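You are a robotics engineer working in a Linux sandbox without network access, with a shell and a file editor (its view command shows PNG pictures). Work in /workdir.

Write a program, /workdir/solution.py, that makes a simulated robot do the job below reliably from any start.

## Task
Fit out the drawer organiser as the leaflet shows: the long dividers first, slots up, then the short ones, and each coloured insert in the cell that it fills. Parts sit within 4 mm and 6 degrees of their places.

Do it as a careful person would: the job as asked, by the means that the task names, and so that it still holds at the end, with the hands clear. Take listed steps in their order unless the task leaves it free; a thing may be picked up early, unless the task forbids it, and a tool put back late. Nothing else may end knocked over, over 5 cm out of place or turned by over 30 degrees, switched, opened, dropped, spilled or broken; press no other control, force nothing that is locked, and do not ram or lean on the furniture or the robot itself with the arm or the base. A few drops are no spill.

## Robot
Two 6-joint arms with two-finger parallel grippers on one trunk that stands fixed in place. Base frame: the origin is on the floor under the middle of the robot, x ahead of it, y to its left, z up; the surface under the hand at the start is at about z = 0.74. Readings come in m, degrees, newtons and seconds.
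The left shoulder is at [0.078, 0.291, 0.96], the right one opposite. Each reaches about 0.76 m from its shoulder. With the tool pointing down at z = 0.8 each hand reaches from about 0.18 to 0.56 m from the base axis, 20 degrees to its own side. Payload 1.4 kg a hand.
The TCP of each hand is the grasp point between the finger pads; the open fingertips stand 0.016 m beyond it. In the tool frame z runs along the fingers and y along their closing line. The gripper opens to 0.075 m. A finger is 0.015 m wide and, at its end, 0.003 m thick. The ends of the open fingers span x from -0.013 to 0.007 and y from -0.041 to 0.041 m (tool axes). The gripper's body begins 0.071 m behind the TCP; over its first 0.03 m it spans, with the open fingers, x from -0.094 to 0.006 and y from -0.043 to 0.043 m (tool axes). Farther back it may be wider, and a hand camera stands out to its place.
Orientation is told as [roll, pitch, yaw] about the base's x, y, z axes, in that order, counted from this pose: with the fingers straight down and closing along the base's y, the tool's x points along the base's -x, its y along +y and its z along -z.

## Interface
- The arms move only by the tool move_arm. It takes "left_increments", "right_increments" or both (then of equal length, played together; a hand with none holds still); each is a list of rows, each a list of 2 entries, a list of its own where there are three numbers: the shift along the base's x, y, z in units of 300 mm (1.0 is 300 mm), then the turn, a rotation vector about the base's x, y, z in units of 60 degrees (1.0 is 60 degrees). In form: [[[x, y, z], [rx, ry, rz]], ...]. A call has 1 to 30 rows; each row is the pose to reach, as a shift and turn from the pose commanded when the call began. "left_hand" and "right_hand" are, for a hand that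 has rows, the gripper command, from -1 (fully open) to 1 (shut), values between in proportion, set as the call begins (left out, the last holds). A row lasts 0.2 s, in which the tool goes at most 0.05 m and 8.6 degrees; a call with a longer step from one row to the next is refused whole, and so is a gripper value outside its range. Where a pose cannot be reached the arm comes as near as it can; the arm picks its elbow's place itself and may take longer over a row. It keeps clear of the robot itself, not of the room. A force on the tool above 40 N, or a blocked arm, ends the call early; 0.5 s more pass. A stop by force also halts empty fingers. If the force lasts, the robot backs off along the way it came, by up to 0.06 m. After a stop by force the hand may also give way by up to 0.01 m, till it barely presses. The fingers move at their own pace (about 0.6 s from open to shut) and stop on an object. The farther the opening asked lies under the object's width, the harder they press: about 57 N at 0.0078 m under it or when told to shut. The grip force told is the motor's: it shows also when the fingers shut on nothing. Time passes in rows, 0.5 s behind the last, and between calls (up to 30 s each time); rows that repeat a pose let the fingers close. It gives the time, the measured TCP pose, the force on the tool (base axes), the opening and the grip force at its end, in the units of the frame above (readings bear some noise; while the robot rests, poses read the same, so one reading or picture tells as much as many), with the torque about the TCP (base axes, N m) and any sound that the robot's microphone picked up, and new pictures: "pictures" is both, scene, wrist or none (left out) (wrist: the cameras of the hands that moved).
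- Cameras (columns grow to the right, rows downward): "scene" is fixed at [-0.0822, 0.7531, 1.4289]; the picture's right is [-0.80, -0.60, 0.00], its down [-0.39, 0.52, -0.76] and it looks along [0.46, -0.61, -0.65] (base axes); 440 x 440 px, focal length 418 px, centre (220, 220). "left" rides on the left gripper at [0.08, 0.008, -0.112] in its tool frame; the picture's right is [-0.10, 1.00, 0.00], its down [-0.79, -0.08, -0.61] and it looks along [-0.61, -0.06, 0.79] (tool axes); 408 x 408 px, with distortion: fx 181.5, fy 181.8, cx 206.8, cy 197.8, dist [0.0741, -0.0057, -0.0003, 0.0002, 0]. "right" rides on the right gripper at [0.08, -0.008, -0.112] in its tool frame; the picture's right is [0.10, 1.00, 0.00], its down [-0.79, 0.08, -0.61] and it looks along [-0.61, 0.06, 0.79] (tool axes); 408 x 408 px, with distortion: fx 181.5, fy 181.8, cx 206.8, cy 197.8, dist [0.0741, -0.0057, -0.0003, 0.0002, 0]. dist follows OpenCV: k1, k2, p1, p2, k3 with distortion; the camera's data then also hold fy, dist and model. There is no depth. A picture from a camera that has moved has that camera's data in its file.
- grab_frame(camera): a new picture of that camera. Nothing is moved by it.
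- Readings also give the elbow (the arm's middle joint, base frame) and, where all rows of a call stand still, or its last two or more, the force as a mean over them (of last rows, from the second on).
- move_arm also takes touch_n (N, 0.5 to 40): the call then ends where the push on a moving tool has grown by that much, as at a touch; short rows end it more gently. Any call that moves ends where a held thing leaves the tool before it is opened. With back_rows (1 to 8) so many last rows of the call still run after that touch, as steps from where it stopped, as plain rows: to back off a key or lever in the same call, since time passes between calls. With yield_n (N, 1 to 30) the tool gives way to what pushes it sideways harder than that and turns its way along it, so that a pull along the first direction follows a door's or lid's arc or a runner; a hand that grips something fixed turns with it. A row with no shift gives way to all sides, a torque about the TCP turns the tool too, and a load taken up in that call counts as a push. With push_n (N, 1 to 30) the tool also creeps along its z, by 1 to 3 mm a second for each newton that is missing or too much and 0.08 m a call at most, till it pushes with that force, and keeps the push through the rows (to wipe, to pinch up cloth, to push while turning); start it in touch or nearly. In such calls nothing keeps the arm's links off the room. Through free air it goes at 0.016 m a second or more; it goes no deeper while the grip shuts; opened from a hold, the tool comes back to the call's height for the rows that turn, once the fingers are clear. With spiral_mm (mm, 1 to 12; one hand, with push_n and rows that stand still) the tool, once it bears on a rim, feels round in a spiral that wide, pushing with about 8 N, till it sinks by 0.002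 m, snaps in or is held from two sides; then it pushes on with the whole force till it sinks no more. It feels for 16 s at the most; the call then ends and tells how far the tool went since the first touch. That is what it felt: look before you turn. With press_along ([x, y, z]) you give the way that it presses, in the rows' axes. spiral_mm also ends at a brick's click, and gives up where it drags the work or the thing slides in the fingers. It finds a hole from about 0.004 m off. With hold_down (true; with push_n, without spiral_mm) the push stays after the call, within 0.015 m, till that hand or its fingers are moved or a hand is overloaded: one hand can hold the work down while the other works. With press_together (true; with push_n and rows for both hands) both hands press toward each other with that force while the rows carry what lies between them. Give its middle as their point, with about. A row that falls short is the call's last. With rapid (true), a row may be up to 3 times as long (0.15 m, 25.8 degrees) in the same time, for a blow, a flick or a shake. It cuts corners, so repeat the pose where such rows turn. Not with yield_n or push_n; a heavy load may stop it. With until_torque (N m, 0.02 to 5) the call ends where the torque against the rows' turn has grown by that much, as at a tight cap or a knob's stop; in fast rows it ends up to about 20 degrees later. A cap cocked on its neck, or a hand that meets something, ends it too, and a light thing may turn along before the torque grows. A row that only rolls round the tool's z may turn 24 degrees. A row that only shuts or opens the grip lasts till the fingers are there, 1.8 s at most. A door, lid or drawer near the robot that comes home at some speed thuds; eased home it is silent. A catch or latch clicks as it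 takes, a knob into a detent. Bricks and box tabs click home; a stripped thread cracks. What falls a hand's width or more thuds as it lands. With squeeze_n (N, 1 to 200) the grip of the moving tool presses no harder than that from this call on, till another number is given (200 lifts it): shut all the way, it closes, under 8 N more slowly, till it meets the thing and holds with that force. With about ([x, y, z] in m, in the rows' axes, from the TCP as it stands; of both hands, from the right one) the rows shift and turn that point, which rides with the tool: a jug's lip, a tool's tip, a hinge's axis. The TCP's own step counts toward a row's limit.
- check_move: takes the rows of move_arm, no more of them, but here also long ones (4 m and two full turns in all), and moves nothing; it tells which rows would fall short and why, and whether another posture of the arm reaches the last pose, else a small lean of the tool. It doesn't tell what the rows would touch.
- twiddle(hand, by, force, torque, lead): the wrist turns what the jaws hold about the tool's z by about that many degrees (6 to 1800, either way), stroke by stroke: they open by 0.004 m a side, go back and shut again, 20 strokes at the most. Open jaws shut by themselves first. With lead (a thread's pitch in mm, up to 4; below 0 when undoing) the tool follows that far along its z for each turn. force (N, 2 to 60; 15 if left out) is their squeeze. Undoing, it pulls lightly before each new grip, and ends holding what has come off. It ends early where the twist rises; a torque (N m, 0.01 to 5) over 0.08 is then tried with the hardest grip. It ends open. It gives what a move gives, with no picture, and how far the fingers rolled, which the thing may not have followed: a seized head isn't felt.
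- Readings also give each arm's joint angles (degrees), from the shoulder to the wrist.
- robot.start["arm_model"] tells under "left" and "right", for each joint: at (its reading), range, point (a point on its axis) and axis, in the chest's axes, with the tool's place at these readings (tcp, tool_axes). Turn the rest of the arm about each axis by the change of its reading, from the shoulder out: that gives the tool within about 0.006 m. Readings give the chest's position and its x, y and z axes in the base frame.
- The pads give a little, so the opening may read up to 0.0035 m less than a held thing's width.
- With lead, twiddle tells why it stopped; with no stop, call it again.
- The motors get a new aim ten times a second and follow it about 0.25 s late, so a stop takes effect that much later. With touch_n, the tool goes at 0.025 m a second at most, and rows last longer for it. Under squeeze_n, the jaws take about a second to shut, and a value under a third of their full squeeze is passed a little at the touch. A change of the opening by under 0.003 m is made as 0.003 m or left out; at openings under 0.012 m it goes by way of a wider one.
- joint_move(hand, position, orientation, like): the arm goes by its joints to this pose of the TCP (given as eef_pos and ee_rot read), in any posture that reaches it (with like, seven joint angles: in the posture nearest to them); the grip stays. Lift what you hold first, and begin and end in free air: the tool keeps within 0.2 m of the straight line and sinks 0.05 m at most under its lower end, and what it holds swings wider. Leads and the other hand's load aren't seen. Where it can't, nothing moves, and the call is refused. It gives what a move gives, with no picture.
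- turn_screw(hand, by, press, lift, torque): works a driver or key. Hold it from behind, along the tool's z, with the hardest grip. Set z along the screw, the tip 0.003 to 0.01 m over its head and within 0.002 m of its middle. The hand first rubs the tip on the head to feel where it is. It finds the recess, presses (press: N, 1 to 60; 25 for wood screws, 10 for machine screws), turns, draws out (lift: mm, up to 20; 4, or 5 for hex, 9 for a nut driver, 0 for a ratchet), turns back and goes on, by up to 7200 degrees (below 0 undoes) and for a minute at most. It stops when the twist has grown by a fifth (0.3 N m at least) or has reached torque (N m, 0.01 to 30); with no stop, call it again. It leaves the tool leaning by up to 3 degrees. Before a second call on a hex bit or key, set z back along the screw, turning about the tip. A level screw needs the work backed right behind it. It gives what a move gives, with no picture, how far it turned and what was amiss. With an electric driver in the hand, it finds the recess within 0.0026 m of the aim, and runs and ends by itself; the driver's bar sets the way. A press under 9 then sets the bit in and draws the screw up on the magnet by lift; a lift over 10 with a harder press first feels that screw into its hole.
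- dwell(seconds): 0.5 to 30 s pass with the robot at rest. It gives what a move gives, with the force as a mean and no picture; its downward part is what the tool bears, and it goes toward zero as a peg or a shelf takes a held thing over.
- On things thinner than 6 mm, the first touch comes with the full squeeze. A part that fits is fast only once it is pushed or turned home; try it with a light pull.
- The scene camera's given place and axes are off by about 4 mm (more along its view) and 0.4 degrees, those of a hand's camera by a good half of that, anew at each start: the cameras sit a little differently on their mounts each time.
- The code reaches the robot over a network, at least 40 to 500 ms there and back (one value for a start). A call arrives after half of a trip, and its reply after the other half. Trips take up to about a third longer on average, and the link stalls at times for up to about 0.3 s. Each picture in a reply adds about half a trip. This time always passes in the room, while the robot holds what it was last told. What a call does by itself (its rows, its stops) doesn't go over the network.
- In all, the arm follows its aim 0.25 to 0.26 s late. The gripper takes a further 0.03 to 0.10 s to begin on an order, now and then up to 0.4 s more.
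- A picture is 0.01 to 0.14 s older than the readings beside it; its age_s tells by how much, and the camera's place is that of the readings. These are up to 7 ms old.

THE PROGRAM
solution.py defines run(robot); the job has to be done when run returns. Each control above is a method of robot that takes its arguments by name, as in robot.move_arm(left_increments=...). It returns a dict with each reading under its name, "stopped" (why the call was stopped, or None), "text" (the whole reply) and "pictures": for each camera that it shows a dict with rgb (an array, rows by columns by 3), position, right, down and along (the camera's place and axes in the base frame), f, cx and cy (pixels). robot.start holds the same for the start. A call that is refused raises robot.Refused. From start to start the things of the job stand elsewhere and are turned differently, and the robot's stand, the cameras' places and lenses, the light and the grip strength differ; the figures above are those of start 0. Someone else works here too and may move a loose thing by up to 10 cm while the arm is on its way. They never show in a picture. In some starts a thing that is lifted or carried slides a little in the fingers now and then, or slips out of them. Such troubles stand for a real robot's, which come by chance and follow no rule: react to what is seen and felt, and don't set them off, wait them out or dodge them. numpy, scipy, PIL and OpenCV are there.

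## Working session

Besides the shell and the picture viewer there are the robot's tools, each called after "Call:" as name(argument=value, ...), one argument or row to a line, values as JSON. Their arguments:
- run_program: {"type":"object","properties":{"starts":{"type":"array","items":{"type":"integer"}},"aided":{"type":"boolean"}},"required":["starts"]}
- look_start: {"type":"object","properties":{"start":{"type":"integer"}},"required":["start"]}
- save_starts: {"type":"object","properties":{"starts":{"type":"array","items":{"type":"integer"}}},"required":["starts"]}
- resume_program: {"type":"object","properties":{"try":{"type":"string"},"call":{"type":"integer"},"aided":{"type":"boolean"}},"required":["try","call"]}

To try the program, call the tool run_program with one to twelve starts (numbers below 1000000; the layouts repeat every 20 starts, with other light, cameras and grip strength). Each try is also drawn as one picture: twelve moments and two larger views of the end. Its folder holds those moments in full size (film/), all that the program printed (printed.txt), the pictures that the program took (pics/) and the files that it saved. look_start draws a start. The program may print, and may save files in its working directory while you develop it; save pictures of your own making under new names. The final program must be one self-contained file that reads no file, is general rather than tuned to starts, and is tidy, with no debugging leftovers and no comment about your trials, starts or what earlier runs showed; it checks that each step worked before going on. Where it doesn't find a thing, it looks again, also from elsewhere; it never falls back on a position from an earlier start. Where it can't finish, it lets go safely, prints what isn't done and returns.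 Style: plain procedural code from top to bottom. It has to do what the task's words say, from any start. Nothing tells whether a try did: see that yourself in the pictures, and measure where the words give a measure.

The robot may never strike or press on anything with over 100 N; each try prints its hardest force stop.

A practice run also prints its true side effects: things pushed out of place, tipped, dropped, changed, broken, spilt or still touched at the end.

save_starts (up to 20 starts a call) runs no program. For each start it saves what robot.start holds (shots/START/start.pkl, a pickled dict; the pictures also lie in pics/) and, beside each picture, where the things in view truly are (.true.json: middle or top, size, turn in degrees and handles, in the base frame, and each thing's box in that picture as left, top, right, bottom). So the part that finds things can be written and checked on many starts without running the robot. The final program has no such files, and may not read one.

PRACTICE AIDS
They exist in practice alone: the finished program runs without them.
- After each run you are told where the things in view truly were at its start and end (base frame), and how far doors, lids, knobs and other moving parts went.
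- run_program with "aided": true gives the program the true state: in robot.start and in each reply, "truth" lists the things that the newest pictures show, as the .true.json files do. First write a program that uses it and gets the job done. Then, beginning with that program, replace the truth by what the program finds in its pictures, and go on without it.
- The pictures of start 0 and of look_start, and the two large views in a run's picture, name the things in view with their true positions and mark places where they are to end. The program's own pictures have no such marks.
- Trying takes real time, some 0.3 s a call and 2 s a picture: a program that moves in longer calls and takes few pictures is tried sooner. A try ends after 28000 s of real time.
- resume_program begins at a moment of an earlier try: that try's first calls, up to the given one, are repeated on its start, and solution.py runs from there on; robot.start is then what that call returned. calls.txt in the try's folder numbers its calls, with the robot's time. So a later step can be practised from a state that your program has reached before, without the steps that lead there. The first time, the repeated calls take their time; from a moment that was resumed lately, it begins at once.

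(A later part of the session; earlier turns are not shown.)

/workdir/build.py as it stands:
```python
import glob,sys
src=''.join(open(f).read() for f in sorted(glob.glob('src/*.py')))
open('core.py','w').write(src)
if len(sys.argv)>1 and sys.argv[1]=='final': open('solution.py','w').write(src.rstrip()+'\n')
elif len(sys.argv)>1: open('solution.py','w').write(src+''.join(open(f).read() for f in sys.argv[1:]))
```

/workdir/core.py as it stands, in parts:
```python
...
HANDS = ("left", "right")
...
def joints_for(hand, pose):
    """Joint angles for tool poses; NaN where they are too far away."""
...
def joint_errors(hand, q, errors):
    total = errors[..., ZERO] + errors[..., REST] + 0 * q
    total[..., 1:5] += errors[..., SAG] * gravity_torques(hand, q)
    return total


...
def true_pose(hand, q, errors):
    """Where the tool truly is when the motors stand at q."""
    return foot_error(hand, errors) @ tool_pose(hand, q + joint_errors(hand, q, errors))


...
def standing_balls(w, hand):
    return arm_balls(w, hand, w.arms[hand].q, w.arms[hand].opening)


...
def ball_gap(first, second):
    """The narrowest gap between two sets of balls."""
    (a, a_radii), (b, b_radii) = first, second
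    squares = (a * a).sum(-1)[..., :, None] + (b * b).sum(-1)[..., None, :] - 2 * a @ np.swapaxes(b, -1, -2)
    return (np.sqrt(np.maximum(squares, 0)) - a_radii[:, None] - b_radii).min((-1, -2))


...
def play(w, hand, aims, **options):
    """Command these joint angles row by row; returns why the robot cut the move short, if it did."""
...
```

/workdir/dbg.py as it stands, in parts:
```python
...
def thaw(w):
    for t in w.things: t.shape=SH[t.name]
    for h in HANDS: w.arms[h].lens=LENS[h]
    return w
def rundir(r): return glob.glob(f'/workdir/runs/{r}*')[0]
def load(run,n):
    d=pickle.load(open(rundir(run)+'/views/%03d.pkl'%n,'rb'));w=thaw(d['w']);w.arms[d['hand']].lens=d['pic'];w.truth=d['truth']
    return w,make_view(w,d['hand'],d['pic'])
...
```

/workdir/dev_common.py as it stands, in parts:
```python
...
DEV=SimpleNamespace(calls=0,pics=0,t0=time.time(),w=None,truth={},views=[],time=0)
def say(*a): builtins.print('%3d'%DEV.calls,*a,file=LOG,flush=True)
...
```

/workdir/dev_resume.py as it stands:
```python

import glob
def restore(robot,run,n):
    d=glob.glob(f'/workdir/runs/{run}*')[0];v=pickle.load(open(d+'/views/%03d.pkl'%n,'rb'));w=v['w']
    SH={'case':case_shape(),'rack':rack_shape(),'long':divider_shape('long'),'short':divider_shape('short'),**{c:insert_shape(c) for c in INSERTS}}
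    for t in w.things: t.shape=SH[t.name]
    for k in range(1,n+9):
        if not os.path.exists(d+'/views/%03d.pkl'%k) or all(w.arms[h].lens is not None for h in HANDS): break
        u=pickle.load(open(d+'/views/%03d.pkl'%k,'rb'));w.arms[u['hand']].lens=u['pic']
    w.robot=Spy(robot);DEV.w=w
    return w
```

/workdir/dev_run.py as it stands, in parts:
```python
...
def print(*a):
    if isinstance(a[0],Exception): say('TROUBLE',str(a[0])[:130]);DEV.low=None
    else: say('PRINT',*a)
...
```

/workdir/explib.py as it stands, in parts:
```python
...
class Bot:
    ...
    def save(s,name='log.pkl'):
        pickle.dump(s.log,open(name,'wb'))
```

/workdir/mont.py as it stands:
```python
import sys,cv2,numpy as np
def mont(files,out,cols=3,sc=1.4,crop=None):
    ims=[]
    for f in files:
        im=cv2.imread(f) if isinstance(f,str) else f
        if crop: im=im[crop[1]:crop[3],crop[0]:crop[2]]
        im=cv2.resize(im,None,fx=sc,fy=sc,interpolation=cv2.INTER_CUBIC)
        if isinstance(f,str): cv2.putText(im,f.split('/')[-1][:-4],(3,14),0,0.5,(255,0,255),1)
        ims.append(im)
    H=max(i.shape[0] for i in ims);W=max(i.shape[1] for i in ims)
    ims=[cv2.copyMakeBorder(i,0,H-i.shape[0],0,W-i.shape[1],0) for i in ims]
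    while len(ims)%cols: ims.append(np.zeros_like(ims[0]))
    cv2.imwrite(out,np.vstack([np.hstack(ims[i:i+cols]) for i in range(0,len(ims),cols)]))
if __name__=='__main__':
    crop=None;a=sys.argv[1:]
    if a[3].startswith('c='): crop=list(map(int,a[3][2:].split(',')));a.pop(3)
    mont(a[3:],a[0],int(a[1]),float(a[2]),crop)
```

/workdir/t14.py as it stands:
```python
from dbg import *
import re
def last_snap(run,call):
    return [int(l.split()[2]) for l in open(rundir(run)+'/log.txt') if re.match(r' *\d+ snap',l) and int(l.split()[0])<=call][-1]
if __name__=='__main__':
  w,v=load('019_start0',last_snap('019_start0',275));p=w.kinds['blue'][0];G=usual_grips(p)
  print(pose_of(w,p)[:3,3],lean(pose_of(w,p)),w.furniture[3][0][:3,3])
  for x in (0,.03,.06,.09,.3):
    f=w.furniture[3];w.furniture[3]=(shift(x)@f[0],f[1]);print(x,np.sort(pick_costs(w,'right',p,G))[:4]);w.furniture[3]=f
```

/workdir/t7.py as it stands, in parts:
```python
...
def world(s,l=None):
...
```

```bash
cd /workdir && awk '$1>=78 && $1<=152' runs/022_start12/log.txt | grep -v "learn\|votes\|snap" | cut -c1-140 | head -64; python3 - <<'E'
from t14 import *
w=thaw(pickle.load(open(rundir('022_start12')+'/world.pkl','rb')))
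for n in (last_snap('022_start12',95),last_snap('022_start12',147)):
    w,v=load('022_start12',n);print(n,w.arms['left'].q.round(1),w.arms['left'].aim.round(1))
E
```

```text
 84   shut 0.0053
 86 LOWER long1 left -57,0,8/179:0 [ 0. 19.]
 89   feet seen r -6.7 -2.3 79.7 | -6.7 -4.0 77.3
 90   feet move -2.2 0.6 71.7 | -2.3 1.5 70.6 F [-8.3, 4.7, -0.5] lead [ 0.3  0.6 -0.5  0.4 -0.6  0.4]
 91   feet move -4.0 -5.7 53.1 | -4.1 -5.0 47.6 F [7.5, -3.7, -1.4] lead [ 0.3 -0.5 -0.5 -0.3 -0.7  0.3]
 93   feet seen l -7.3 -8.5 57.6 | -7.4 -8.0 53.2
 93   feet seen r -4.0 -5.1 50.8 | -4.0 -7.1 47.3
 94   feet move -1.2 -0.9 60.9 | -1.2 -0.5 59.8 F [-16.8, 9.2, -2.0] lead [ 0.3  0.3  0.1 -0.2 -0.6  0.3]
 95   feet move -1.4 -3.0 54.3 | -1.4 -2.1 52.0 F [11.1, -5.2, 0.4] lead [ 0.2 -1.1  0.1 -1.1 -0.7  0.2]
 97   feet seen l 0.2 -7.0 57.0 | 0.2 -5.0 56.4
 97   feet seen r -2.1 -3.6 53.3 | -2.3 0.3 45.4
 99   feet move 13.8 29.3 70.8 | 13.5 34.6 81.5 F [-18.3, 10.5, -7.3] lead [ 0.2  0.7 -1.4 10.9 -0.5 -0.1]
101   feet move -5.0 -3.3 67.4 | -5.0 -2.9 65.1 F [-10.2, 3.7, -3.4] lead [-0.  -0.8 -1.3  0.2 -0.7  0. ]
102   feet move -0.4 0.6 64.4 | -0.4 0.2 64.7 F [-14.3, 7.0, -2.7] lead [ 0.3 -0.6 -0.6 -0.2 -0.7  0.5]
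104   feet seen l -0.3 -0.2 66.0 | -0.3 -1.5 66.4
104   feet seen r 2.1 -0.4 65.4 | 2.0 -2.3 74.1
105   feet move -0.7 0.5 61.2 | -0.7 2.0 61.6 F [-10.3, 5.2, -1.8] lead [ 0.3  0.9 -0.9  0.3  0.3  0.3]
106   feet move -0.8 1.2 52.4 | -0.8 1.5 50.3 F [6.9, -1.5, 2.0] lead [ 0.3  0.1  0.3 -0.6 -0.  -0.2]
108   feet seen l -2.4 -2.4 51.3 | -2.4 -3.3 48.8
108   feet seen r -3.1 -0.4 50.9 | -3.2 1.6 44.4
110   feet move 10.5 23.7 72.9 | 10.5 24.0 79.9 F [-13.7, 8.2, -5.8] lead [ 0.1  1.5 -2.3  9.4 -0.  -0.1]
112   feet seen r 7.7 20.2 73.1 | 7.5 23.8 81.1
114   feet move 13.1 31.2 72.9 | 12.7 31.3 89.4 F [-13.3, 7.8, -5.1] lead [-0.1  0.6 -0.4  6.9 -0.8 -0.3]
116   feet move 0.7 2.6 62.1 | 0.7 2.9 65.0 F [-6.3, 2.7, -3.2] lead [-0.1 -0.2 -1.8  3.3 -0.5 -0.2]
118   feet seen l 0.3 -0.4 71.9 | 0.2 -2.8 60.2
118   feet seen r 1.8 4.1 59.9 | 1.8 3.5 62.3
119   feet move -2.0 0.8 55.5 | -2.1 1.4 52.6 F [17.9, -10.3, 0.2] lead [-0.1 -1.  -0.7 -0.  -0.1  0.3]
120   feet move -1.5 -1.4 50.8 | -1.5 -0.7 48.8 F [2.1, -1.8, -2.2] lead [-0.1 -1.1 -0.9 -0.1 -0.8  0.2]
122   feet seen l -3.7 -4.7 49.8 | -3.7 -5.4 47.7
122   feet seen r -0.2 -1.6 50.1 | -0.2 -1.1 47.9
123   feet move 0.6 2.3 53.4 | 0.5 3.8 54.9 F [1.7, -0.7, 0.7] lead [-0.  -0.3  1.  -1.2 -0.5  0.2]
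125   feet seen l -1.3 -1.0 53.7 | -1.3 -1.5 55.1
125   feet seen r 1.6 2.5 53.8 | 1.6 3.1 55.0
128   feet move 2.4 -1.6 41.0 | 2.3 -0.3 43.7 F [16.0, -9.3, -0.2] lead [-0.2 -1.7  1.1 -1.3  0.1 -0.4]
130   feet seen l -2.1 -4.3 44.4 | -2.1 -5.8 45.2
130   feet seen r 4.1 -2.2 37.6 | 3.9 -1.4 48.2
133   feet move 4.5 4.8 38.9 | 4.5 4.8 43.8 F [11.0, -5.6, 0.7] lead [-0.2 -0.7  0.2  0.2  0.3 -0.3]
135   feet seen l 1.0 1.9 38.6 | 1.0 0.6 43.5
135   feet seen r 7.8 6.7 35.2 | 7.6 2.8 48.5
137   feet move 23.8 40.1 67.2 | 22.4 33.4 97.1 F [-18.1, 9.1, -6.2] lead [-0.1  0.5  0.2 11.2  0.1 -0.2]
139   feet move 14.9 25.6 70.4 | 14.5 23.7 85.6 F [-3.4, 3.0, -3.9] lead [ 0.1 -0.7 -0.6  7.6  0.1  0.2]
141   feet move 5.1 9.8 63.6 | 5.0 8.6 68.1 F [-14.7, 6.4, -4.6] lead [-0.2 -0.2 -1.5  4.4 -0.2 -0.2]
143   feet seen l 2.1 5.1 61.8 | 2.1 3.0 66.0
143   feet seen r 1.0 7.9 61.5 | 0.9 12.3 65.1
144   feet move 5.6 12.8 58.0 | 5.5 13.4 65.4 F [-11.4, 6.5, -4.2] lead [ 0.2  1.1 -1.8  5.3 -0.8 -0.3]
145   feet move 2.9 -2.9 40.4 | 2.8 -1.2 44.0 F [16.6, -8.8, 0.8] lead [ 0.2 -0.6 -0.7  2.3  0.3 -0.5]
147   feet seen l -4.1 -9.6 44.0 | -4.1 -11.6 44.4
147     NOT SEEN long1
147   feet seen r 0.0 -2.6 43.9 | 0.0 -2.4 44.5
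147 TROUBLE the left arm cannot reach
150 TROUBLE the left arm cannot reach
34 [ 28.5  63.5  39.5  72.   90.  113.4] [ 28.8  63.   39.   71.7  89.3 113.7]
55 [ 29.8  67.4  33.4  74.3  91.7 113.7] [ 30.   66.8  32.8  76.6  92.  113.2]
```

```bash
cd /workdir && sed -n 95,101p runs/022_start12/calls.txt | cut -c1-260; awk '$1>=86 && $1<=112' runs/022_start12/log.txt | grep "snap\|learn\|TEXT" | cut -c1-130 | head -40; python3 - <<'E'
from t14 import *
for c in (89,93,97,104,108,112,118):
    w,v=load('022_start12',last_snap('022_start12',c));print(c,last_snap('022_start12',c),w.arms['left'].q.round(1),(w.arms['left'].aim-w.arms['left'].q).round(1),w.arms['right'].q.round(1),(w.arms['right'].aim-w.arms['right'].q).round(1),'%.3f'%ball_gap(standing_balls(w,'left'),standing_balls(w,'right')))
print(w.mean[w.arms['left'].slot][:6])
E
```

```text
95 174.4 s move_arm
96 174.8 s grab_frame
97 175.2 s grab_frame
98 176.5 s check_move
99 179.0 s move_arm
100 179.3 s check_move
101 182.9 s move_arm
 86 snap 31 left t=154 cam [45.1 35.9 96.1]
 86     learn case q0.51 n74 s17 [1.6 0.9 2.7 | 0.33 -0.11 -0.11]
 86     learn rack q0.66 n470 s18 [9.7 1.9 1.2 | 0.08 0.03 -0.07]
 86     learn long1 q0.54 n65 s0 [-0.5 0.6 0.2 | -0.12 0.04 0.21]
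 89 snap 32 right t=163 cam [ 19.8   0.8 108.4]
 89     learn case q0.60 n626 s5 [-1.5 -1.6 -0.9 | -0.13 -0.05 0.13]
 89     learn rack q0.72 n233 s3 [-8.3 -1.7 -0.2 | -0.03 0.02 -0.26]
 89     learn long1 q0.56 n269 s8 [-3.9 -2.4 -2.3 | -0.03 0.31 -0.29]
 92 snap 33 left t=168 cam [50.7 -4.2 94.1]
 93 snap 34 right t=168 cam [ 19.9   0.7 108.4]
 93     learn case q0.74 n467 s9 [3.3 4.0 1.2 | -0.07 0.05 0.19]
 93     learn rack q0.82 n42 s2 [6.0 -5.3 0.0 | 0.00 -0.01 -0.03]
 93     learn long1 q0.58 n60 s2 [-0.1 0.8 6.0 | 0.47 -0.20 0.16]
 93     learn case q0.58 n669 s2 [-2.8 -4.4 0.1 | 0.03 -0.05 -0.27]
 93     learn rack q0.51 n238 s16 [-3.6 4.3 -0.1 | -0.02 0.01 1.30]
 93     learn long1 q0.52 n269 s5 [1.4 -1.8 -6.3 | 0.00 -0.07 -0.83]
 96 snap 35 left t=174 cam [50.9 -4.5 94.4]
 97 snap 36 right t=174 cam [ 19.9   0.7 108.4]
 97     learn case q0.74 n474 s9 [2.9 5.1 1.5 | 0.09 0.03 0.34]
 97     learn rack q0.58 n41 s3 [0.3 -0.6 -0.2 | -0.04 -0.04 0.07]
 97     learn long1 q0.62 n63 s3 [4.2 1.4 5.2 | 0.06 -0.35 0.55]
 97     learn case q0.57 n679 s1 [-2.0 -4.6 -0.0 | 0.02 -0.02 -0.35]
 97     learn rack q0.72 n239 s1 [-2.7 -0.1 -0.1 | -0.01 0.01 -1.42]
 97     learn long1 q0.48 n273 s14 [-3.7 0.0 -7.5 | -0.46 1.30 0.03]
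103 snap 37 left t=185 cam [50.7 -4.2 95.8]
104 snap 38 right t=185 cam [ 19.9   0.7 108.4]
104     learn case q0.63 n500 s18 [0.3 1.3 -1.2 | -0.01 -0.00 0.19]
104     learn rack q0.76 n60 s4 [0.7 0.3 -0.1 | -0.01 -0.03 -0.06]
104     learn long1 q0.49 n67 s0 [0.0 0.0 -0.0 | 0.04 0.01 0.01]
104     learn case q0.61 n649 s3 [0.1 -0.0 -0.0 | 0.01 -0.00 0.00]
104     learn rack q0.70 n239 s2 [0.0 -0.1 -0.0 | -0.01 0.01 -0.01]
104     learn long1 q0.55 n267 s1 [1.7 -0.5 3.5 | 0.09 -1.52 -0.08]
107 snap 39 left t=190 cam [50.9 -4.5 94. ]
108 snap 40 right t=190 cam [ 19.9   0.6 108.4]
108     learn case q0.74 n465 s4 [1.7 4.6 1.2 | 0.09 -0.01 0.30]
108     learn rack q0.79 n43 s1 [5.3 -3.8 -0.0 | -0.00 -0.01 0.04]
108     learn long1 q0.54 n65 s1 [-0.0 0.3 -0.2 | 0.07 0.04 0.05]
108     learn case q0.58 n680 s1 [-1.2 -4.4 -0.0 | 0.02 -0.01 -0.36]
108     learn rack q0.56 n249 s13 [-2.9 3.0 -0.1 | -0.01 0.01 0.89]
108     learn long1 q0.50 n265 s1 [-1.1 -0.6 -2.4 | 0.08 0.67 0.10]
89 32 [ 28.1  60.5  39.2  73.5  90.2 112.6] [ 0.3  1.1 -1.7  0.9 -0.6  0.5] [ 51.3  14.4  76.8  76.4 120.2  70. ] [ 0.2  0.7 -0.9  0.9  0.4  0.1] 0.079
93 34 [ 28.5  63.5  39.5  72.   90.  113.4] [ 0.3 -0.5 -0.5 -0.3 -0.7  0.3] [ 51.3  14.4  76.8  76.4 120.2  70. ] [ 0.2  0.7 -0.9  0.9  0.4  0.1] 0.086
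97 36 [ 28.7  63.9  38.1  72.5  90.  114. ] [ 0.2 -1.1  0.1 -1.1 -0.7  0.2] [ 51.3  14.4  76.8  76.4 120.2  70. ] [ 0.2  0.7 -0.9  0.9  0.4  0.1] 0.086
104 38 [ 28.4  61.7  39.9  71.2  89.2 112.9] [ 0.3 -0.6 -0.6 -0.2 -0.7  0.5] [ 51.3  14.4  76.8  76.4 120.2  70. ] [ 0.2  0.7 -0.9  0.9  0.4  0.1] 0.083
108 40 [ 28.7  64.2  38.4  71.4  91.  113.4] [ 0.3  0.1  0.3 -0.6 -0.  -0.2] [ 51.3  14.4  76.8  76.4 120.2  70. ] [ 0.2  0.7 -0.9  0.9  0.4  0.1] 0.087
112 41 [ 28.9  65.2  31.   72.2  91.  113.5] [ 0.1  1.5 -2.3  9.4 -0.  -0.1] [ 40.9   7.4 116.8  14.7 121.8  36.4] [-0.2 -0.8  0.5 -1.   0.4 -0.6] 0.077
118 43 [ 28.6  64.9  34.3  73.6  89.8 112.6] [-0.1 -0.2 -1.8  3.3 -0.5 -0.2] [ 40.9   7.4 116.8  14.7 121.8  36.4] [-0.2 -0.8  0.5 -1.   0.4 -0.6] 0.065
[-2.538  0.261 -0.336  5.873 -1.302  1.016]
```

```bash
cd /workdir && cat > t18.py <<'E'
from dbg import *
R=[]
for d in sorted(glob.glob('runs/019_*')+glob.glob('runs/022_*')):
    for f in sorted(glob.glob(d+'/views/*.pkl')):
        w=pickle.load(open(f,'rb'))['w']
        for i,h in enumerate(HANDS):
            a=w.arms[h];R.append([int(d[5:8]),int(d.split('start')[1]),i,int(f[-7:-4]),*a.q,*(a.aim-a.q),w.mean[a.slot][3]])
R=np.array(R);np.save('v/R.npy',R)
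E
python3 t18.py; python3 - <<'E'
import numpy as np
np.set_printoptions(precision=1,suppress=True,linewidth=200)
R=np.load('/workdir/v/R.npy');_,i=np.unique(R[:,4:10].round(2),axis=0,return_index=True);R=R[np.sort(i)]
print(len(R),'q4 hist',np.histogram(R[:,7],[-90,-45,0,45,60,70,74,78,82,90])[0])
print('high q4');print(R[R[:,7]>80][:12])
print('big leads');print(R[np.abs(R[:,10:16]).max(1)>2.6][:40])
E
```

```text
3002 q4 hist [   1  113 1338  812  526  109   84   19    0]
high q4
[[ 19.    0.    1.  602.  -53.1  20.8 111.1  80.2  77.4 104.3   1.7   0.8  -0.7   0.2   0.1   1.    1. ]
 [ 22.    2.    1.  201.  -28.3  58.4  43.7  80.2  98.8 -95.2   0.1   0.2   0.5   0.    0.6   0.3  -0.3]]
big leads
[[  19.     0.     1.   149.    -8.7   59.6   38.9   66.9  107.2  -64.8   -0.3    2.2   -3.1    2.4   -0.5    0.6    0.9]
 [  19.     0.     1.   453.    48.9   27.7   97.4   51.4   90.9  -43.9   -0.3    2.6   -0.    -0.3   -0.6   -0.6    1. ]
 [  19.     0.     0.   504.    14.7   23.7   90.5   73.2  120.4  105.9    1.     1.8   -3.6    4.1    1.     2.3    0.2]
 [  19.     0.     0.   508.    41.5   53.1   45.    41.6   96.5   45.7    0.7    3.2   -6.7    3.3    1.     0.2    0.2]
 [  19.     0.     0.   509.    41.6   53.5   44.    41.6   96.5   45.5    0.7    2.8   -5.7    3.4    1.     0.4    0.2]
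 [  19.     0.     1.   509.    -7.9   46.8   56.7   72.4   84.4  106.4    0.4    2.6   -3.6    1.8    0.3    0.5    1. ]
 [  19.     0.     1.   510.     4.4   53.2   40.7   60.8   84.   -44.1    0.5    3.1   -4.4    1.    -0.2   -0.9    1. ]
 [  19.     0.     0.   512.    45.7   60.8   47.7   39.3   93.    98.5    0.6    2.9   -5.6    5.     0.1    1.3    0.2]
 [  19.     0.     0.   514.    45.8   60.9   47.9   39.2   93.    98.5    0.5    2.8   -5.9    5.1    0.1    1.2    0.2]
 [  19.     0.     1.   515.     2.1   52.9   46.3   52.4  104.4   40.5    0.8    2.5   -3.2    1.2    1.    -0.1    1. ]
 [  19.     0.     1.   518.    -4.    44.7   62.9   73.5   75.   103.7    0.3    2.2   -3.     1.3   -0.1   -0.7    1. ]
 [  19.     0.     1.   519.    14.6   45.2   61.1   76.    92.1 -103.4    0.4    2.4   -3.9    1.9    0.3   -1.3    1. ]
 [  19.     0.     0.   526.     1.1   -0.3  102.7   73.8  110.1   91.5    0.3    1.6   -3.5    3.7   -0.     1.8    0.2]
 [  19.     0.     1.   528.     0.8   39.    69.2   61.3   93.6  107.8    0.8    2.6   -3.5    2.     1.2    0.2    1. ]
 [  19.     0.     0.   530.    38.6   52.9   69.5   26.    74.4   91.4    0.6    1.4   -3.9    3.     0.3    0.4    0.2]
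 [  19.     0.     0.   533.    38.7   53.1   69.2   25.9   74.4   91.4    0.5    1.3   -3.6    3.1    0.3    0.4    0.2]
 [  19.     0.     1.   533.    17.8   40.5   68.4   47.7  113.1  -15.2    0.3    2.1   -2.7    1.2    0.1   -0.4    1. ]
 [  19.     0.     0.   534.    43.4   31.2   99.4   15.4   89.9  108.6    0.8   -0.9   -2.4    3.1    1.4    1.6    0.2]
 [  19.     0.     1.   535.     4.5   52.4   47.7   59.   129.    49.2    0.2    2.4   -2.8    0.8    1.    -0.1    1. ]
 [  19.     0.     0.   539.    43.6   30.9   99.8   15.1   89.9  108.7    0.6   -0.7   -2.8    3.4    1.4    1.5    0.2]
 [  19.     0.     0.   546.    72.1    4.9  106.1   71.1  128.8   94.6    0.6    1.9   -3.4    3.5    1.3    1.8    0.2]
 [  19.     0.     0.   547.    18.4    6.3  107.9   65.   123.   100.7    0.5    0.8   -2.7    2.9   -0.1    2.5    0.2]
 [  19.     0.     1.   548.     0.5   44.9   58.5   70.9   92.7  109.4    0.8    2.5   -3.4    1.6    1.1    0.4    1. ]
 [  19.     0.     1.   549.    17.2   53.3   41.4   71.9  121.2   54.7    0.6    3.    -3.9    0.7    1.    -1.3    1. ]
 [  19.     0.     1.   550.    23.5   53.6   44.6   76.5   99.5  -72.9    0.2    2.7   -3.9    1.8   -1.1   -1.4    1. ]
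 [  19.     0.     1.   557.   -14.3   58.5   43.4   65.6   70.5   55.7    0.3    2.4   -2.8    0.8   -0.3   -0.6    1. ]
 [  19.     0.     1.   558.     5.1   55.1   42.2   61.1   99.   -10.2    0.6    0.8   -3.3    0.7    0.4   -1.3    1. ]
 [  19.     0.     0.   559.    39.6   62.9   43.5   38.9   87.2   92.7    0.2    3.7   -7.8    6.1    1.5    1.1    0.2]
 [  19.     0.     0.   560.    39.6   63.    43.6   38.9   87.2   92.6    0.2    3.6   -7.8    6.1    1.5    1.2    0.2]
 [  19.     0.     0.   563.    49.7   53.3   43.8   34.    82.5   13.1    0.6   -0.6   -3.1    1.4    0.9    0.6    0.2]
 [  19.     0.     0.   564.    49.7   53.    43.8   33.8   82.4   13.1    0.5   -0.4   -3.2    1.6    1.     0.6    0.2]
 [  19.     0.     0.   568.    56.6   -7.5  101.    71.6  110.5   59.1    1.2    0.4   -3.1    2.6    2.     1.9    0.2]
 [  19.     0.     1.   570.    20.4   43.    67.6   65.2  101.9  -84.     0.1    3.1   -4.2    1.6   -0.2   -1.4    1. ]
 [  19.     0.     1.   575.   -11.5   60.    43.3   66.1   70.6   48.7    0.2    2.1   -2.7    0.9   -0.2    0.4    1. ]
 [  19.     0.     0.   577.    35.4   54.8   45.3   55.9   75.6   92.1    0.2    3.8   -7.9    6.3    1.2    1.2    0.2]
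 [  19.     0.     1.   578.     5.5   46.4   59.    52.2  113.8   95.3    0.6    2.4   -2.9    1.1    1.1   -1.1    1. ]
 [  19.     0.     1.   580.    -3.8   55.9   45.7   49.5   61.4  -92.1   -0.1    3.4   -4.7    2.8   -1.    -1.4    1. ]
 [  19.     0.     0.   583.    35.4   55.1   45.2   56.1   75.6   92.1    0.3    3.6   -7.8    6.1    1.2    1.2    0.2]
 [  19.     0.     1.   584.   -23.2   56.3   40.    51.9   87.1  103.3    1.     2.6   -3.3    1.7    1.4    0.4    1. ]
 [  19.     0.     0.   588.    15.     2.4  103.5   61.6  119.    92.4    1.1    1.8   -3.7    4.1    1.5    2.6    0.2]]
```

View /workdir/runs/022_start12/film.png

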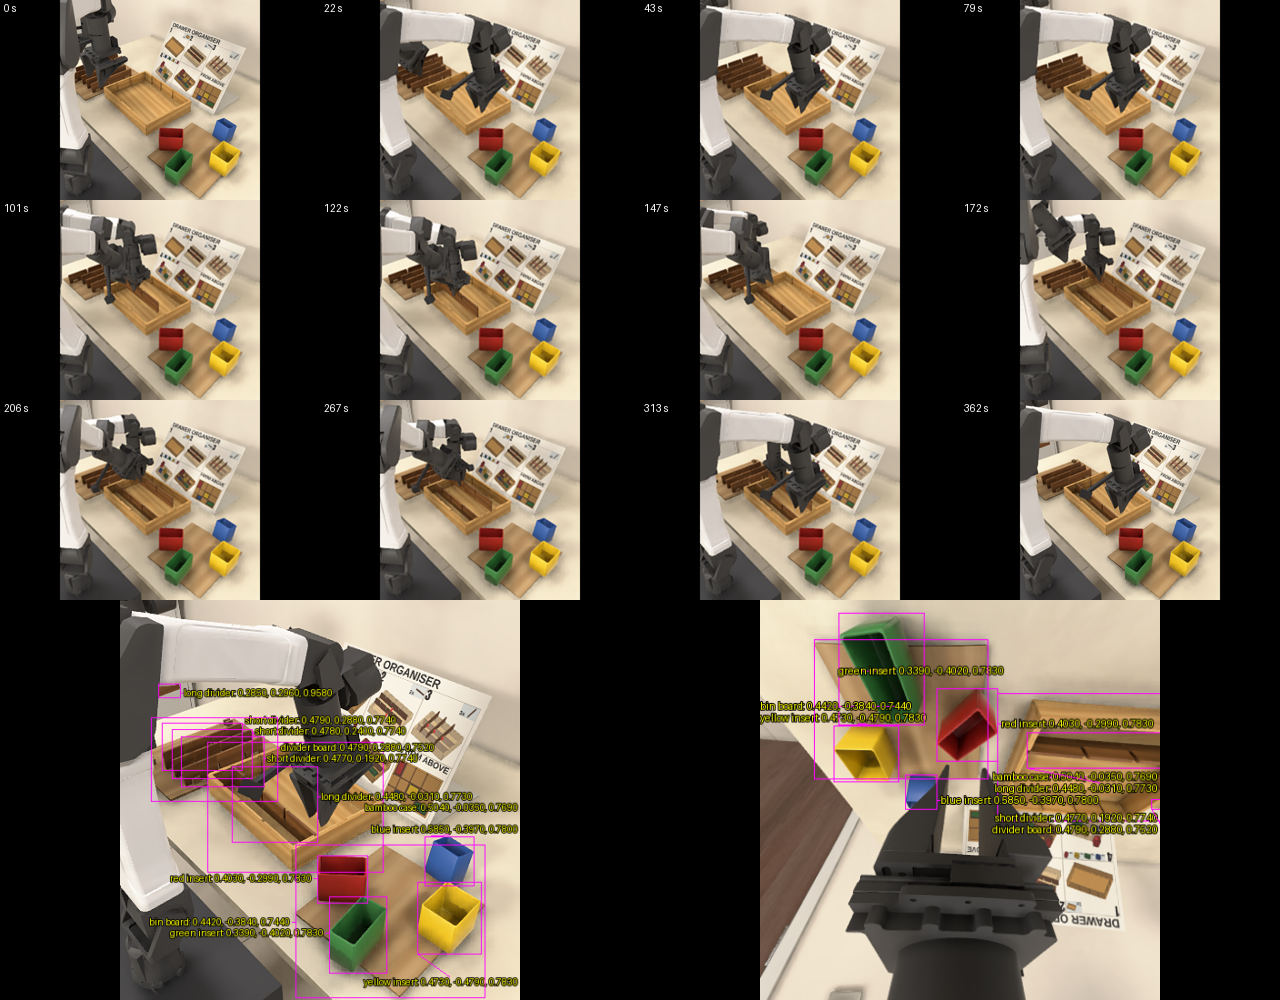

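```bash
cd /workdir && cat > dev_x.py <<'E'

def run(robot):
    try:
        w=restore(robot,'022_start12',36);h='left';a=w.arms[h]
        def go(tag,q):
            s=play(w,h,np.linspace(a.aim,q,4)[1:]);r=DEV.reply
            say(tag,'aim',a.aim.round(1),'lead',(a.aim-np.delete(r[h+'_joint angles'],2)).round(1),'F',r[h+'_ft_force'],'T',r[h+'_torque'],s)
        q=np.array([28.7,58,42,70,90,113.])
        go('up',q)
        for j4 in (74,78,82,86,70): q[3]=j4;go('j4',q)
        q[1]=56
        for j3 in (38,34,31,29,42): q[2]=j3;go('j3',q)
        q[1]=60;q[2]=30
        for j4 in (74,78,82,86,70): q[3]=j4;go('j4 straight',q)
        q[1]=66;q[2]=29
        for j4 in (74,78,82): q[3]=j4;go('j4 straight low',q)
    except Exception: say(traceback.format_exc(limit=-5))
E
python3 build.py dev_common.py dev_resume.py dev_x.py
```

```text
(no output)
```

Call:
resume_program(
  try="022_start12",
  call=97,
  aided=true,
)

```text
start 12: the program ran to its end; ended at 205 s after 29 calls; force stops 0; side effects: do long1 is still touched; picture: runs/023_start12/film.png
truly, at the start (base frame, m): bamboo case middle [0.504, -0.035, 0.769], turned -93.0 degrees; long divider middle [0.481, 0.384, 0.774], turned -1.0 degrees; long divider middle [0.48, 0.336, 0.774], turned 179.0 degrees; short divider middle [0.479, 0.288, 0.774], turned -1.0 degrees; short divider middle [0.478, 0.24, 0.774], turned -1.0 degrees; short divider middle [0.477, 0.192, 0.774], turned 179.0 degrees; red insert middle [0.403, -0.299, 0.783], turned -136.0 degrees; yellow insert middle [0.473, -0.479, 0.783], turned 3.0 degrees; green insert middle [0.339, -0.402, 0.783], turned 10.0 degrees; blue insert middle [0.585, -0.397, 0.78], turned -94.0 degrees; divider board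 middle [0.479, 0.288, 0.752], turned -91.0 degrees; bin board middle [0.442, -0.384, 0.744], turned -87.0 degrees
truly, at the end (base frame, m): bamboo case middle [0.504, -0.035, 0.769], turned -93.0 degrees; long divider middle [0.448, -0.031, 0.773], turned -94.0 degrees; long divider middle [0.54, -0.047, 0.852], turned -94.0 degrees; short divider middle [0.479, 0.288, 0.774], turned -1.0 degrees; short divider middle [0.478, 0.24, 0.774], turned -1.0 degrees; short divider middle [0.477, 0.192, 0.774], turned 179.0 degrees; red insert middle [0.403, -0.299, 0.783], turned -136.0 degrees; yellow insert middle [0.473, -0.479, 0.783], turned 3.0 degrees; green insert middle [0.339, -0.402, 0.783], turned 10.0 degrees; blue insert middle [0.585, -0.397, 0.78], turned -94.0 degrees; leaflet middle [0.764, -0.081, 0.873], turned -91.0 degrees; divider board middle [0.479, 0.288, 0.752], turned -91.0 degrees; bin board middle [0.442, -0.384, 0.744], turned -87.0 degrees
```

```bash
cd /workdir && cat runs/023_start12/log.txt | cut -c1-190
```

```text
  1 up aim [ 28.7  58.   42.   70.   90.  113. ] lead [ 0.1 -1.2 -0.4 -0.3 -0.3 -0.5] F [12.0, -6.9, 1.1] T [0.02, 0.11, 0.07] None
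  2 j4 aim [ 28.7  58.   42.   74.   90.  113. ] lead [ 0.1 -0.6 -0.9  0.7 -0.1 -0.4] F [4.6, -2.6, -1.2] T [0.0, -0.06, 0.11] None
  3 j4 aim [ 28.7  58.   42.   78.   90.  113. ] lead [ 0.  -0.5 -0.8  0.8 -0.3 -0.3] F [4.2, -1.7, -1.4] T [-0.09, -0.04, 0.02] None
  4 j4 aim [ 28.7  58.   42.   82.   90.  113. ] lead [ 0.2 -0.5 -0.6  4.4 -0.1 -0.1] F [13.1, -6.5, -1.3] T [-0.21, -0.34, 0.01] None
  6 j4 aim [ 28.7  58.   42.   86.   90.  113. ] lead [ 0.1 -0.4 -0.1  8.4 -0.1  0.1] F [-9.0, 5.5, -4.6] T [-0.52, -0.99, 0.03] None
  7 j4 aim [ 28.7  58.   42.   70.   90.  113. ] lead [ 0.3 -0.3 -1.2 -0.5 -0.4  0. ] F [7.6, -4.6, -0.3] T [0.13, 0.05, 0.06] None
  8 j3 aim [ 28.7  56.   38.   70.   90.  113. ] lead [ 0.1 -0.6  1.  -0.9 -0.5 -0.1] F [12.2, -6.8, 2.8] T [0.12, 0.04, 0.0] None
  9 j3 aim [ 28.7  56.   34.   70.   90.  113. ] lead [ 0.1 -0.7  0.9 -0.9 -0.5  0.1] F [11.0, -6.4, 3.0] T [0.13, 0.07, 0.02] None
 10 j3 aim [ 28.7  56.   31.   70.   90.  113. ] lead [ 0.1 -0.1  1.6 -0.9 -0.6  0.1] F [-13.0, 7.7, -5.4] T [-0.07, -0.15, -0.02] None
 12 j3 aim [ 28.7  56.   29.   70.   90.  113. ] lead [ 0.1 -0.9  0.1 -0.9 -0.5  0.1] F [-2.2, 1.3, -2.9] T [0.05, 0.0, 0.03] None
 13 j3 aim [ 28.7  56.   42.   70.   90.  113. ] lead [ 0.2 -1.6 -0.7 -0.8 -0.3  0.1] F [17.8, -9.9, -0.2] T [0.07, 0.08, 0.02] None
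 15 j4 straight aim [ 28.7  60.   30.   74.   90.  113. ] lead [ 0.2  0.9 -1.4  1.1 -0.4  0.1] F [-15.4, 7.8, -4.7] T [-0.06, -0.19, 0.03] None
 17 j4 straight aim [ 28.7  60.   30.   78.   90.  113. ] lead [ 0.1 -0.1 -0.2  4.5 -0.3  0.1] F [8.4, -4.6, 0.2] T [-0.17, -0.41, 0.03] None
 19 j4 straight aim [ 28.7  60.   30.   82.   90.  113. ] lead [ 0.   0.4 -0.1  9.8 -0.2  0.1] F [-12.8, 7.2, -7.2] T [-0.61, -1.16, -0.04] None
 21 j4 straight aim [ 28.7  60.   30.   86.   90.  113. ] lead [ 0.  -0.5 -0.8 12.3 -0.2  0.1] F [-8.8, 5.7, -7.5] T [-0.77, -1.38, -0.08] None
 23 j4 straight aim [ 28.7  60.   30.   70.   90.  113. ] lead [ 0.2  0.  -0.4 -0.7 -0.5  0.1] F [-13.9, 6.6, -4.9] T [-0.01, -0.12, 0.05] None
 25 j4 straight low aim [ 28.7  66.   29.   74.   90.  113. ] lead [ 0.   0.5 -0.8  2.1 -0.3  0.1] F [11.3, -5.4, 0.3] T [0.02, -0.07, 0.02] None
 27 j4 straight low aim [ 28.7  66.   29.   78.   90.  113. ] lead [ 0.1  0.7 -1.5  6.2 -0.3  0.2] F [-17.2, 8.7, -5.1] T [-0.4, -0.7, 0.03] None
 29 j4 straight low aim [ 28.7  66.   29.   82.   90.  113. ] lead [ 0.1  0.3 -0.5 10.  -0.2  0.1] F [4.7, -3.6, -2.6] T [-0.53, -1.02, 0.0] None
```

```bash
cd /workdir && python3 - <<'E'
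from t14 import *
np.set_printoptions(precision=1)
for n in (31,34,36):
  w,v=load('022_start12',n);e=w.mean[w.arms['left'].slot];print(e[:21]*np.r_[[1]*6,[1e3]*3,1,1,[1e3]*3,[57.3]*3,[1]*4])
  for q in ([28.5,58.5,42.6,77.6],[28.6,60.1,30.2,73.5],[28.7,59.6,30.1,72.2],[28.7,65.5,29.8,71.9]):
    q=np.array(q+[90.2,113]);print(q,(q+joint_errors('left',q,e)),joints_for('left',true_pose('left',q,e)))
E
grep -h "^ *[0-9]* \(left\|right\) \[" runs/022_*/log.txt runs/019_*/log.txt | cut -c5-150 | tr -s ' '
```

```text
[-2.6  0.1 -0.3  5.9 -1.3  1.   3.9  1.4 -3.9  0.5 -0.6  1.9 -1.8  2.6 -0.1 -0.1 -0.2  0.   0.1  0.4  0.5]
[ 28.5  58.5  42.6  77.6  90.2 113. ] [ 25.9  59.1  42.7  83.5  88.9 114. ] [ 25.7  60.1  41.2  83.8  89.6 113.8]
[ 28.6  60.1  30.2  73.5  90.2 113. ] [ 26.   60.7  30.3  79.6  88.9 114. ] [ 25.8  62.   28.1  80.2  89.6 113.7]
[ 28.7  59.6  30.1  72.2  90.2 113. ] [ 26.1  60.2  30.2  78.3  88.9 114. ] [ 25.9  61.5  28.1  78.9  89.6 113.7]
[ 28.7  65.5  29.8  71.9  90.2 113. ] [ 26.1  66.1  29.9  77.9  88.9 114. ] [ 25.9  67.8  26.9  79.   89.6 113.7]
[-2.6  0.  -0.4  5.9 -1.3  1.   3.9  1.6 -3.6  0.5 -0.6  2.  -1.8  2.8 -0.1 -0.1 -0.1  0.1  0.1  0.4  0.5]
[ 28.5  58.5  42.6  77.6  90.2 113. ] [ 25.9  59.2  42.7  83.5  88.9 114. ] [ 25.7  60.1  41.2  83.8  89.6 113.8]
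[ 28.6  60.1  30.2  73.5  90.2 113. ] [ 26.   60.8  30.4  79.5  88.9 114. ] [ 25.8  62.1  28.   80.2  89.6 113.7]
[ 28.7  59.6  30.1  72.2  90.2 113. ] [ 26.1  60.3  30.3  78.2  88.9 114. ] [ 25.9  61.6  28.   78.9  89.5 113.7]
[ 28.7  65.5  29.8  71.9  90.2 113. ] [ 26.1  66.2  30.   77.9  88.9 114. ] [ 25.9  67.9  26.9  79.   89.6 113.7]
[-2.5  0.1 -0.4  5.8 -1.3  1.   3.9  1.7 -3.5  0.5 -0.6  2.1 -1.7  3.  -0.1 -0.1 -0.1  0.   0.1  0.4  0.5]
[ 28.5  58.5  42.6  77.6  90.2 113. ] [ 26.   59.2  42.7  83.4  88.9 114. ] [ 25.7  60.1  41.2  83.7  89.6 113.8]
[ 28.6  60.1  30.2  73.5  90.2 113. ] [ 26.1  60.8  30.3  79.5  88.9 114. ] [ 25.9  62.1  28.1  80.1  89.6 113.7]
[ 28.7  59.6  30.1  72.2  90.2 113. ] [ 26.2  60.3  30.2  78.2  88.9 114. ] [ 26.   61.6  28.1  78.8  89.6 113.7]
[ 28.7  65.5  29.8  71.9  90.2 113. ] [ 26.2  66.3  29.9  77.8  88.9 114. ] [ 25.9  67.9  26.9  78.9  89.6 113.7]
left [-0.02 0.8 0.24 2.8 0.81 -0.13 1.58 2.16 -0.76 0.25 -1.31 -0.46 -1.77 4.19 0.13 0.07 0.16 0.02 0.07 0.25 0.74]
right [ 0.19 0.63 0.9 1.46 -1. 3.06 -1.41 -2.2 -3.72 0.13 -1.64 0.64 0.46 -0.22 -0.04 -0.21 0.18 0.04 -0. 0.55 0.85]
left [-2.51 0.25 -0.37 5.82 -1.31 1.06 3.72 1.79 -3.82 0.52 -0.65 2.47 -1.29 3.31 -0.02 -0.17 -0.14 0.05 0.07 0.35 0.37]
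right [ 1.98 -0.18 0.06 -1.61 0.49 2.98 -3.64 -2. -2.3 -0.33 -0.6 -1.09 0.33 2.78 -0.23 -0.03 0.18 0.02 -0.04 0.38 0.3 ]
left [ 0.86 0. 0.43 0.01 0.15 -1.98 -2.57 -1.94 -2. 0.18 -1.12 1.67 -0.19 -1.59 0.2 -0.2 -0.18 0.06 0.04 0.4 0.81]
right [-0.28 1.11 -0.6 3.95 1.82 -3.85 2.66 2. -3.93 -0.26 -1.25 0. -3.57 -0.03 0.01 0.1 0.04 0.01 0.16 0.26 0.49]
left [-0.75 0.35 -0.64 1.59 -1.36 1.98 4.51 0.65 -1.76 0.36 -0.64 2.66 0.25 -1.98 -0.02 -0.03 -0.26 0.03 0.11 0.37 0.28]
right [ 0.89 0.26 0.82 -2.41 2.12 -0.64 -3.53 0.02 -0.53 0.29 -0.91 0.85 2.39 -2.79 -0.1 -0.16 0.09 0.04 -0.04 0.59 0.23]
left [-2.15 1.04 -0.2 3.06 -2.14 1.91 8.04 2.66 -5.16 0.32 -1.86 1.57 0.91 -1.88 -0.17 0.09 0.09 0.05 0.09 0.5 0.67]
right [ 1.59 -0.31 -0.21 -3.3 -0.71 1.85 -2.14 -5.23 -0.37 -0.31 -0.49 0.16 3.39 -5.53 -0.06 -0.1 0.09 0.05 0.07 0.28 0.56]
left [-0.26 -0.35 0.39 1.1 0.98 -1.79 0.92 -2.78 -2.02 0.28 -0.75 -0.41 0.43 -0.16 0.2 -0.01 -0.04 0.05 0.02 0.26 0.86]
right [ 0.75 0.76 0.17 -0.38 0.89 -2.03 -0.27 2.22 -2.53 0.22 -1.5 -0.27 -2.33 4.01 0.08 -0.11 0.2 0.04 0.04 0.45 0.83]
left [ 0.38 0.53 0.01 0.83 0.06 2.86 5.01 1.8 -4.92 0.35 -1.14 0.11 1.17 3.85 -0.03 -0.04 -0.21 0.04 -0.09 0.44 0.67]
right [-1.01 0.35 -0.29 -0.83 -2.31 -1.08 -5.01 -1.86 -4.33 -0.1 -0.97 -1.35 2.24 2.23 -0.07 0.11 0.08 0.05 0. 0.6 0.78]
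left [-0.52 0.43 -0.01 -1.03 1.51 -0.56 0.07 -0.66 -1.07 0.13 -1.01 -0.54 0.55 -4. -0.08 -0.1 -0.14 0.04 0.01 0.36 0.76]
right [ 0.77 0.54 -0.18 -3.63 -0.1 0.71 -0.15 0.6 -1.01 0.22 -1.03 -1.47 -0.32 3.89 0.02 -0.14 -0.04 0.05 0.06 0.32 0.49]
 left [ 0.41 0.65 0.4 0.19 2.54 -2.96 -3.46 -1.27 -4.14 0.35 -1.82 0.82 2.29 0.98 -0.24 0.02 0.13 0.03 0.01 0.42 0.93]
 right [ 0.23 -0.15 0.18 0.95 -0.63 0.48 3.53 1.22 -5.38 0.08 -0.78 -1.27 -0.78 5.26 -0.03 0.03 0.04 0.04 0.03 0.49 0.85]
left [ 0.22 -0.25 0.06 0.94 2.71 0.44 2.44 -0.76 -2.13 0.16 -0.79 0.41 -1.12 -0.54 0.29 -0.28 -0.24 0.07 -0.01 0.67 0.81]
right [ 0.19 0.11 0.31 -1.75 -1.05 0.63 -2.35 0.75 -3.05 0.27 -0.6 -0.3 -0.16 -3.62 0.02 0.04 -0.01 0.03 -0.01 0.22 0.68]
left [-0.26 0.78 0.45 -0.49 -0.56 2.19 2.12 1.17 -0.17 0.33 -1.25 0.81 -0.14 -2.86 0.04 0.04 -0.09 0.03 -0.01 0.34 0.79]
right [-0.25 0.39 -0.26 -1.41 -0.96 -0.51 -2.19 -1.2 -3.55 0.11 -1.09 0.22 0.53 0.58 -0.25 -0.4 -0.12 0.04 0.08 0.47 0.44]
left [ 0.43 0.98 -0.18 0.62 0.13 -7.06 -4.09 -2.95 0.04 0.15 -1.14 -0.26 -0.75 -2. 0.14 0.04 0.26 0.02 0.07 0.43 0.7 ]
right [-0.41 0.09 -0.57 4.4 0.4 -1.04 3.94 3.47 -7.19 0.19 -0.74 1.36 -0.4 -0.05 -0.02 0.12 -0.15 0.04 0.04 0.37 0.45]
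left [-0.36 0.33 0.15 -2.3 -0.17 -0.19 -0.41 -0.6 0.6 0.28 -0.99 -2.17 -3.09 -1.42 0.2 0.05 0.01 0.04 0.05 0.33 0.5 ]
right [-0.33 0.25 -0.02 -1.97 -1.69 -4.9 0.83 1.64 -2.78 -0.06 -0.88 -1.94 0.89 0.29 0.21 -0.13 -0.09 0.05 -0.03 0.41 0.47]
left [ 0.35 0.64 -0.1 0.31 0.67 -0.64 5.48 0.69 -2.65 0.21 -1.27 -0.79 2.45 -1.41 -0.04 -0.24 -0.07 0.04 0.06 0.27 0.41]
right [-0.63 0.79 -0.77 -1.3 -1.95 -0.45 -5.45 -0.71 -3.46 0.09 -0.94 -0.3 4.59 3.16 0.14 -0.22 0.1 0.02 0.09 0.24 0.89]
```

```bash
cd /workdir && python3 - <<'E'
import numpy as np
np.set_printoptions(precision=1,suppress=True,linewidth=200)
R=np.load('/workdir/v/R.npy')
for hand,lo,hi in ((0,440,505),(1,135,160)):
    S=R[(R[:,0]==19)&(R[:,1]==0)&(R[:,2]==hand)&(R[:,3]>=lo)&(R[:,3]<=hi)]
    k=np.r_[True,np.abs(np.diff(S[:,4:10],axis=0)).max(1)>3];print(S[k][-11:,3:16])
E
grep -n "TEXT" runs/019_start0/log.txt | cut -c1-260 | head -8; grep -n "snap 49[0-9]\|snap 50[0-4]" runs/019_start0/log.txt | cut -c1-40 | tr '\n' ';'; echo; grep -h "TEXT" runs/022_start17/log.txt | cut -c1-420 | head
```

```text
[[ 470.    37.3   51.1   59.9   45.8   73.2   92.9    0.1    1.3   -0.9   -0.7   -0.9   -0.3]
 [ 474.    42.5   42.1   51.5   61.8   80.  -100.8    0.3   -1.1   -0.6    0.6    0.6   -0.6]
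 [ 478.    13.1   44.5   46.8   60.8   93.5 -104.8   -0.3    0.2    0.2   -0.3    0.6    0. ]
 [ 482.    65.7  -39.6  136.8   44.9  107.8   59.5    0.7   -0.3    0.5   -0.7    0.8    0.7]
 [ 483.   -24.9  -33.2  122.3   62.1   83.5   67.4   -0.5   -0.2   -0.1    0.4   -0.5   -0.1]
 [ 487.    44.    48.5   51.4   32.2   95.2   21.8    0.3    0.6    0.3   -1.5    0.7   -0.6]
 [ 491.    30.5   59.7   51.7   36.6   67.8   91.6   -0.3    1.1    0.3    0.4   -0.6    0.4]
 [ 495.    29.2   28.7   97.9   19.3   79.5  108.1   -0.2   -1.1    0.9   -1.3    0.8    0.7]
 [ 499.    65.5   64.6   41.8   38.6   91.1  -72.8    0.3    0.9    0.     0.2    0.5   -0.5]
 [ 503.    12.    -3.4  105.5   55.4   80.   -24.3    0.9   -1.1   -1.6   -0.3    0.2    0.8]
 [ 504.    14.7   23.7   90.5   73.2  120.4  105.9    1.     1.8   -3.6    4.1    1.     2.3]]
[[146.    1.5  41.5  74.8  14.7  99.6  24.3   0.5  -1.2   0.5  -0.8   0.9  -0.3]
 [148.   -5.1  27.5 103.8  19.4 108.1 -87.4  -0.2  -1.    0.5   0.4   0.5  -0.5]
 [149.   -8.7  59.6  38.9  66.9 107.2 -64.8  -0.3   2.2  -3.1   2.4  -0.5   0.6]
 [150.  -39.   49.4  55.9  67.8  51.8 -54.5  -0.1  -1.   -0.   -0.2  -0.5   0.8]
 [151.   -0.    1.6 105.8  61.7  89.7  -0.1   0.3  -0.3  -0.4  -0.2   0.7   0.4]
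 [153.    3.9  20.2 114.9  26.7  89.9  95.    0.4   0.8  -0.   -0.4   0.2   0.6]
 [154.   18.6  44.4  62.   70.9 124.   80.7   0.2   0.7  -0.3   0.3   0.5  -0.4]
 [155.   12.   38.7  71.9  43.7  95.6  25.7  -0.2  -0.9   0.   -0.4  -0.6  -0.4]
 [157.   15.2  18.1 117.8  18.5  88.3 -83.6   0.1  -0.7   0.3  -0.6  -0.4  -0.5]
 [158.    5.1  35.5  76.3  48.5  70.1 -99.3  -0.3   0.9  -1.    1.   -0.6  -0.6]
 [159.    1.1  49.9  48.5  76.3  66.6 -55.3  -0.2   1.   -0.9   0.6  -0.5   0.5]]
1475:1193   TEXT None right hand out of reach, approached as far as the arm can: row 18 (row 18: the arm would meet the other arm; short by 0.009 m and 4.0 degrees)
1477:1194   TEXT None left hand out of reach, approached as far as the arm can: row 1 (row 1: the arm would meet the other arm; short by 0.009 m and 1.0 degrees)
1452:1166 snap 490 right t=2772 cam [ 42;1453:1168 snap 491 left t=2776 cam [44.4;1455:1170 snap 492 right t=2789 cam [ 44;1456:1172 snap 493 right t=2794 cam [ 52;1458:1174 snap 494 right t=2798 cam [ 56;1460:1176 snap 495 left t=2801 cam [ 39.;1462:1178 snap 496 right t=2816 cam [ 37;1464:1180 snap 497 right t=2820 cam [ 45;1465:1182 snap 498 right t=2824 cam [ 43;1466:1185 snap 499 left t=2832 cam [ 39.;1467:1187 snap 500 right t=2844 cam [27.;1469:1189 snap 501 right t=2848 cam [34.;1471:1192 snap 502 right t=2857 cam [ 46;1478:1203 snap 503 left t=2890 cam [ 27.;1480:1205 snap 504 left t=2895 cam [39.3;
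108   TEXT None left hand out of reach, approached as far as the arm can: row 7 (row 7: the arm would meet the other arm; short by 0.007 m and 0.0 degrees)
164   TEXT None left hand out of reach, approached as far as the arm can: row 5 (row 5: the arm would meet the other arm; short by 0.004 m and 0.0 degrees)
165   TEXT None right hand out of reach, approached as far as the arm can: row 1 (row 1: the arm would meet the other arm; short by 0.025 m and 3.0 degrees)
166   TEXT None right hand out of reach, approached as far as the arm can: row 1 (row 1: the arm would meet the other arm; short by 0.024 m and 3.0 degrees)
470   TEXT None left hand out of reach, approached as far as the arm can: row 6 (row 6: the arm would meet the other arm; short by 0.012 m and 1.0 degrees)
```

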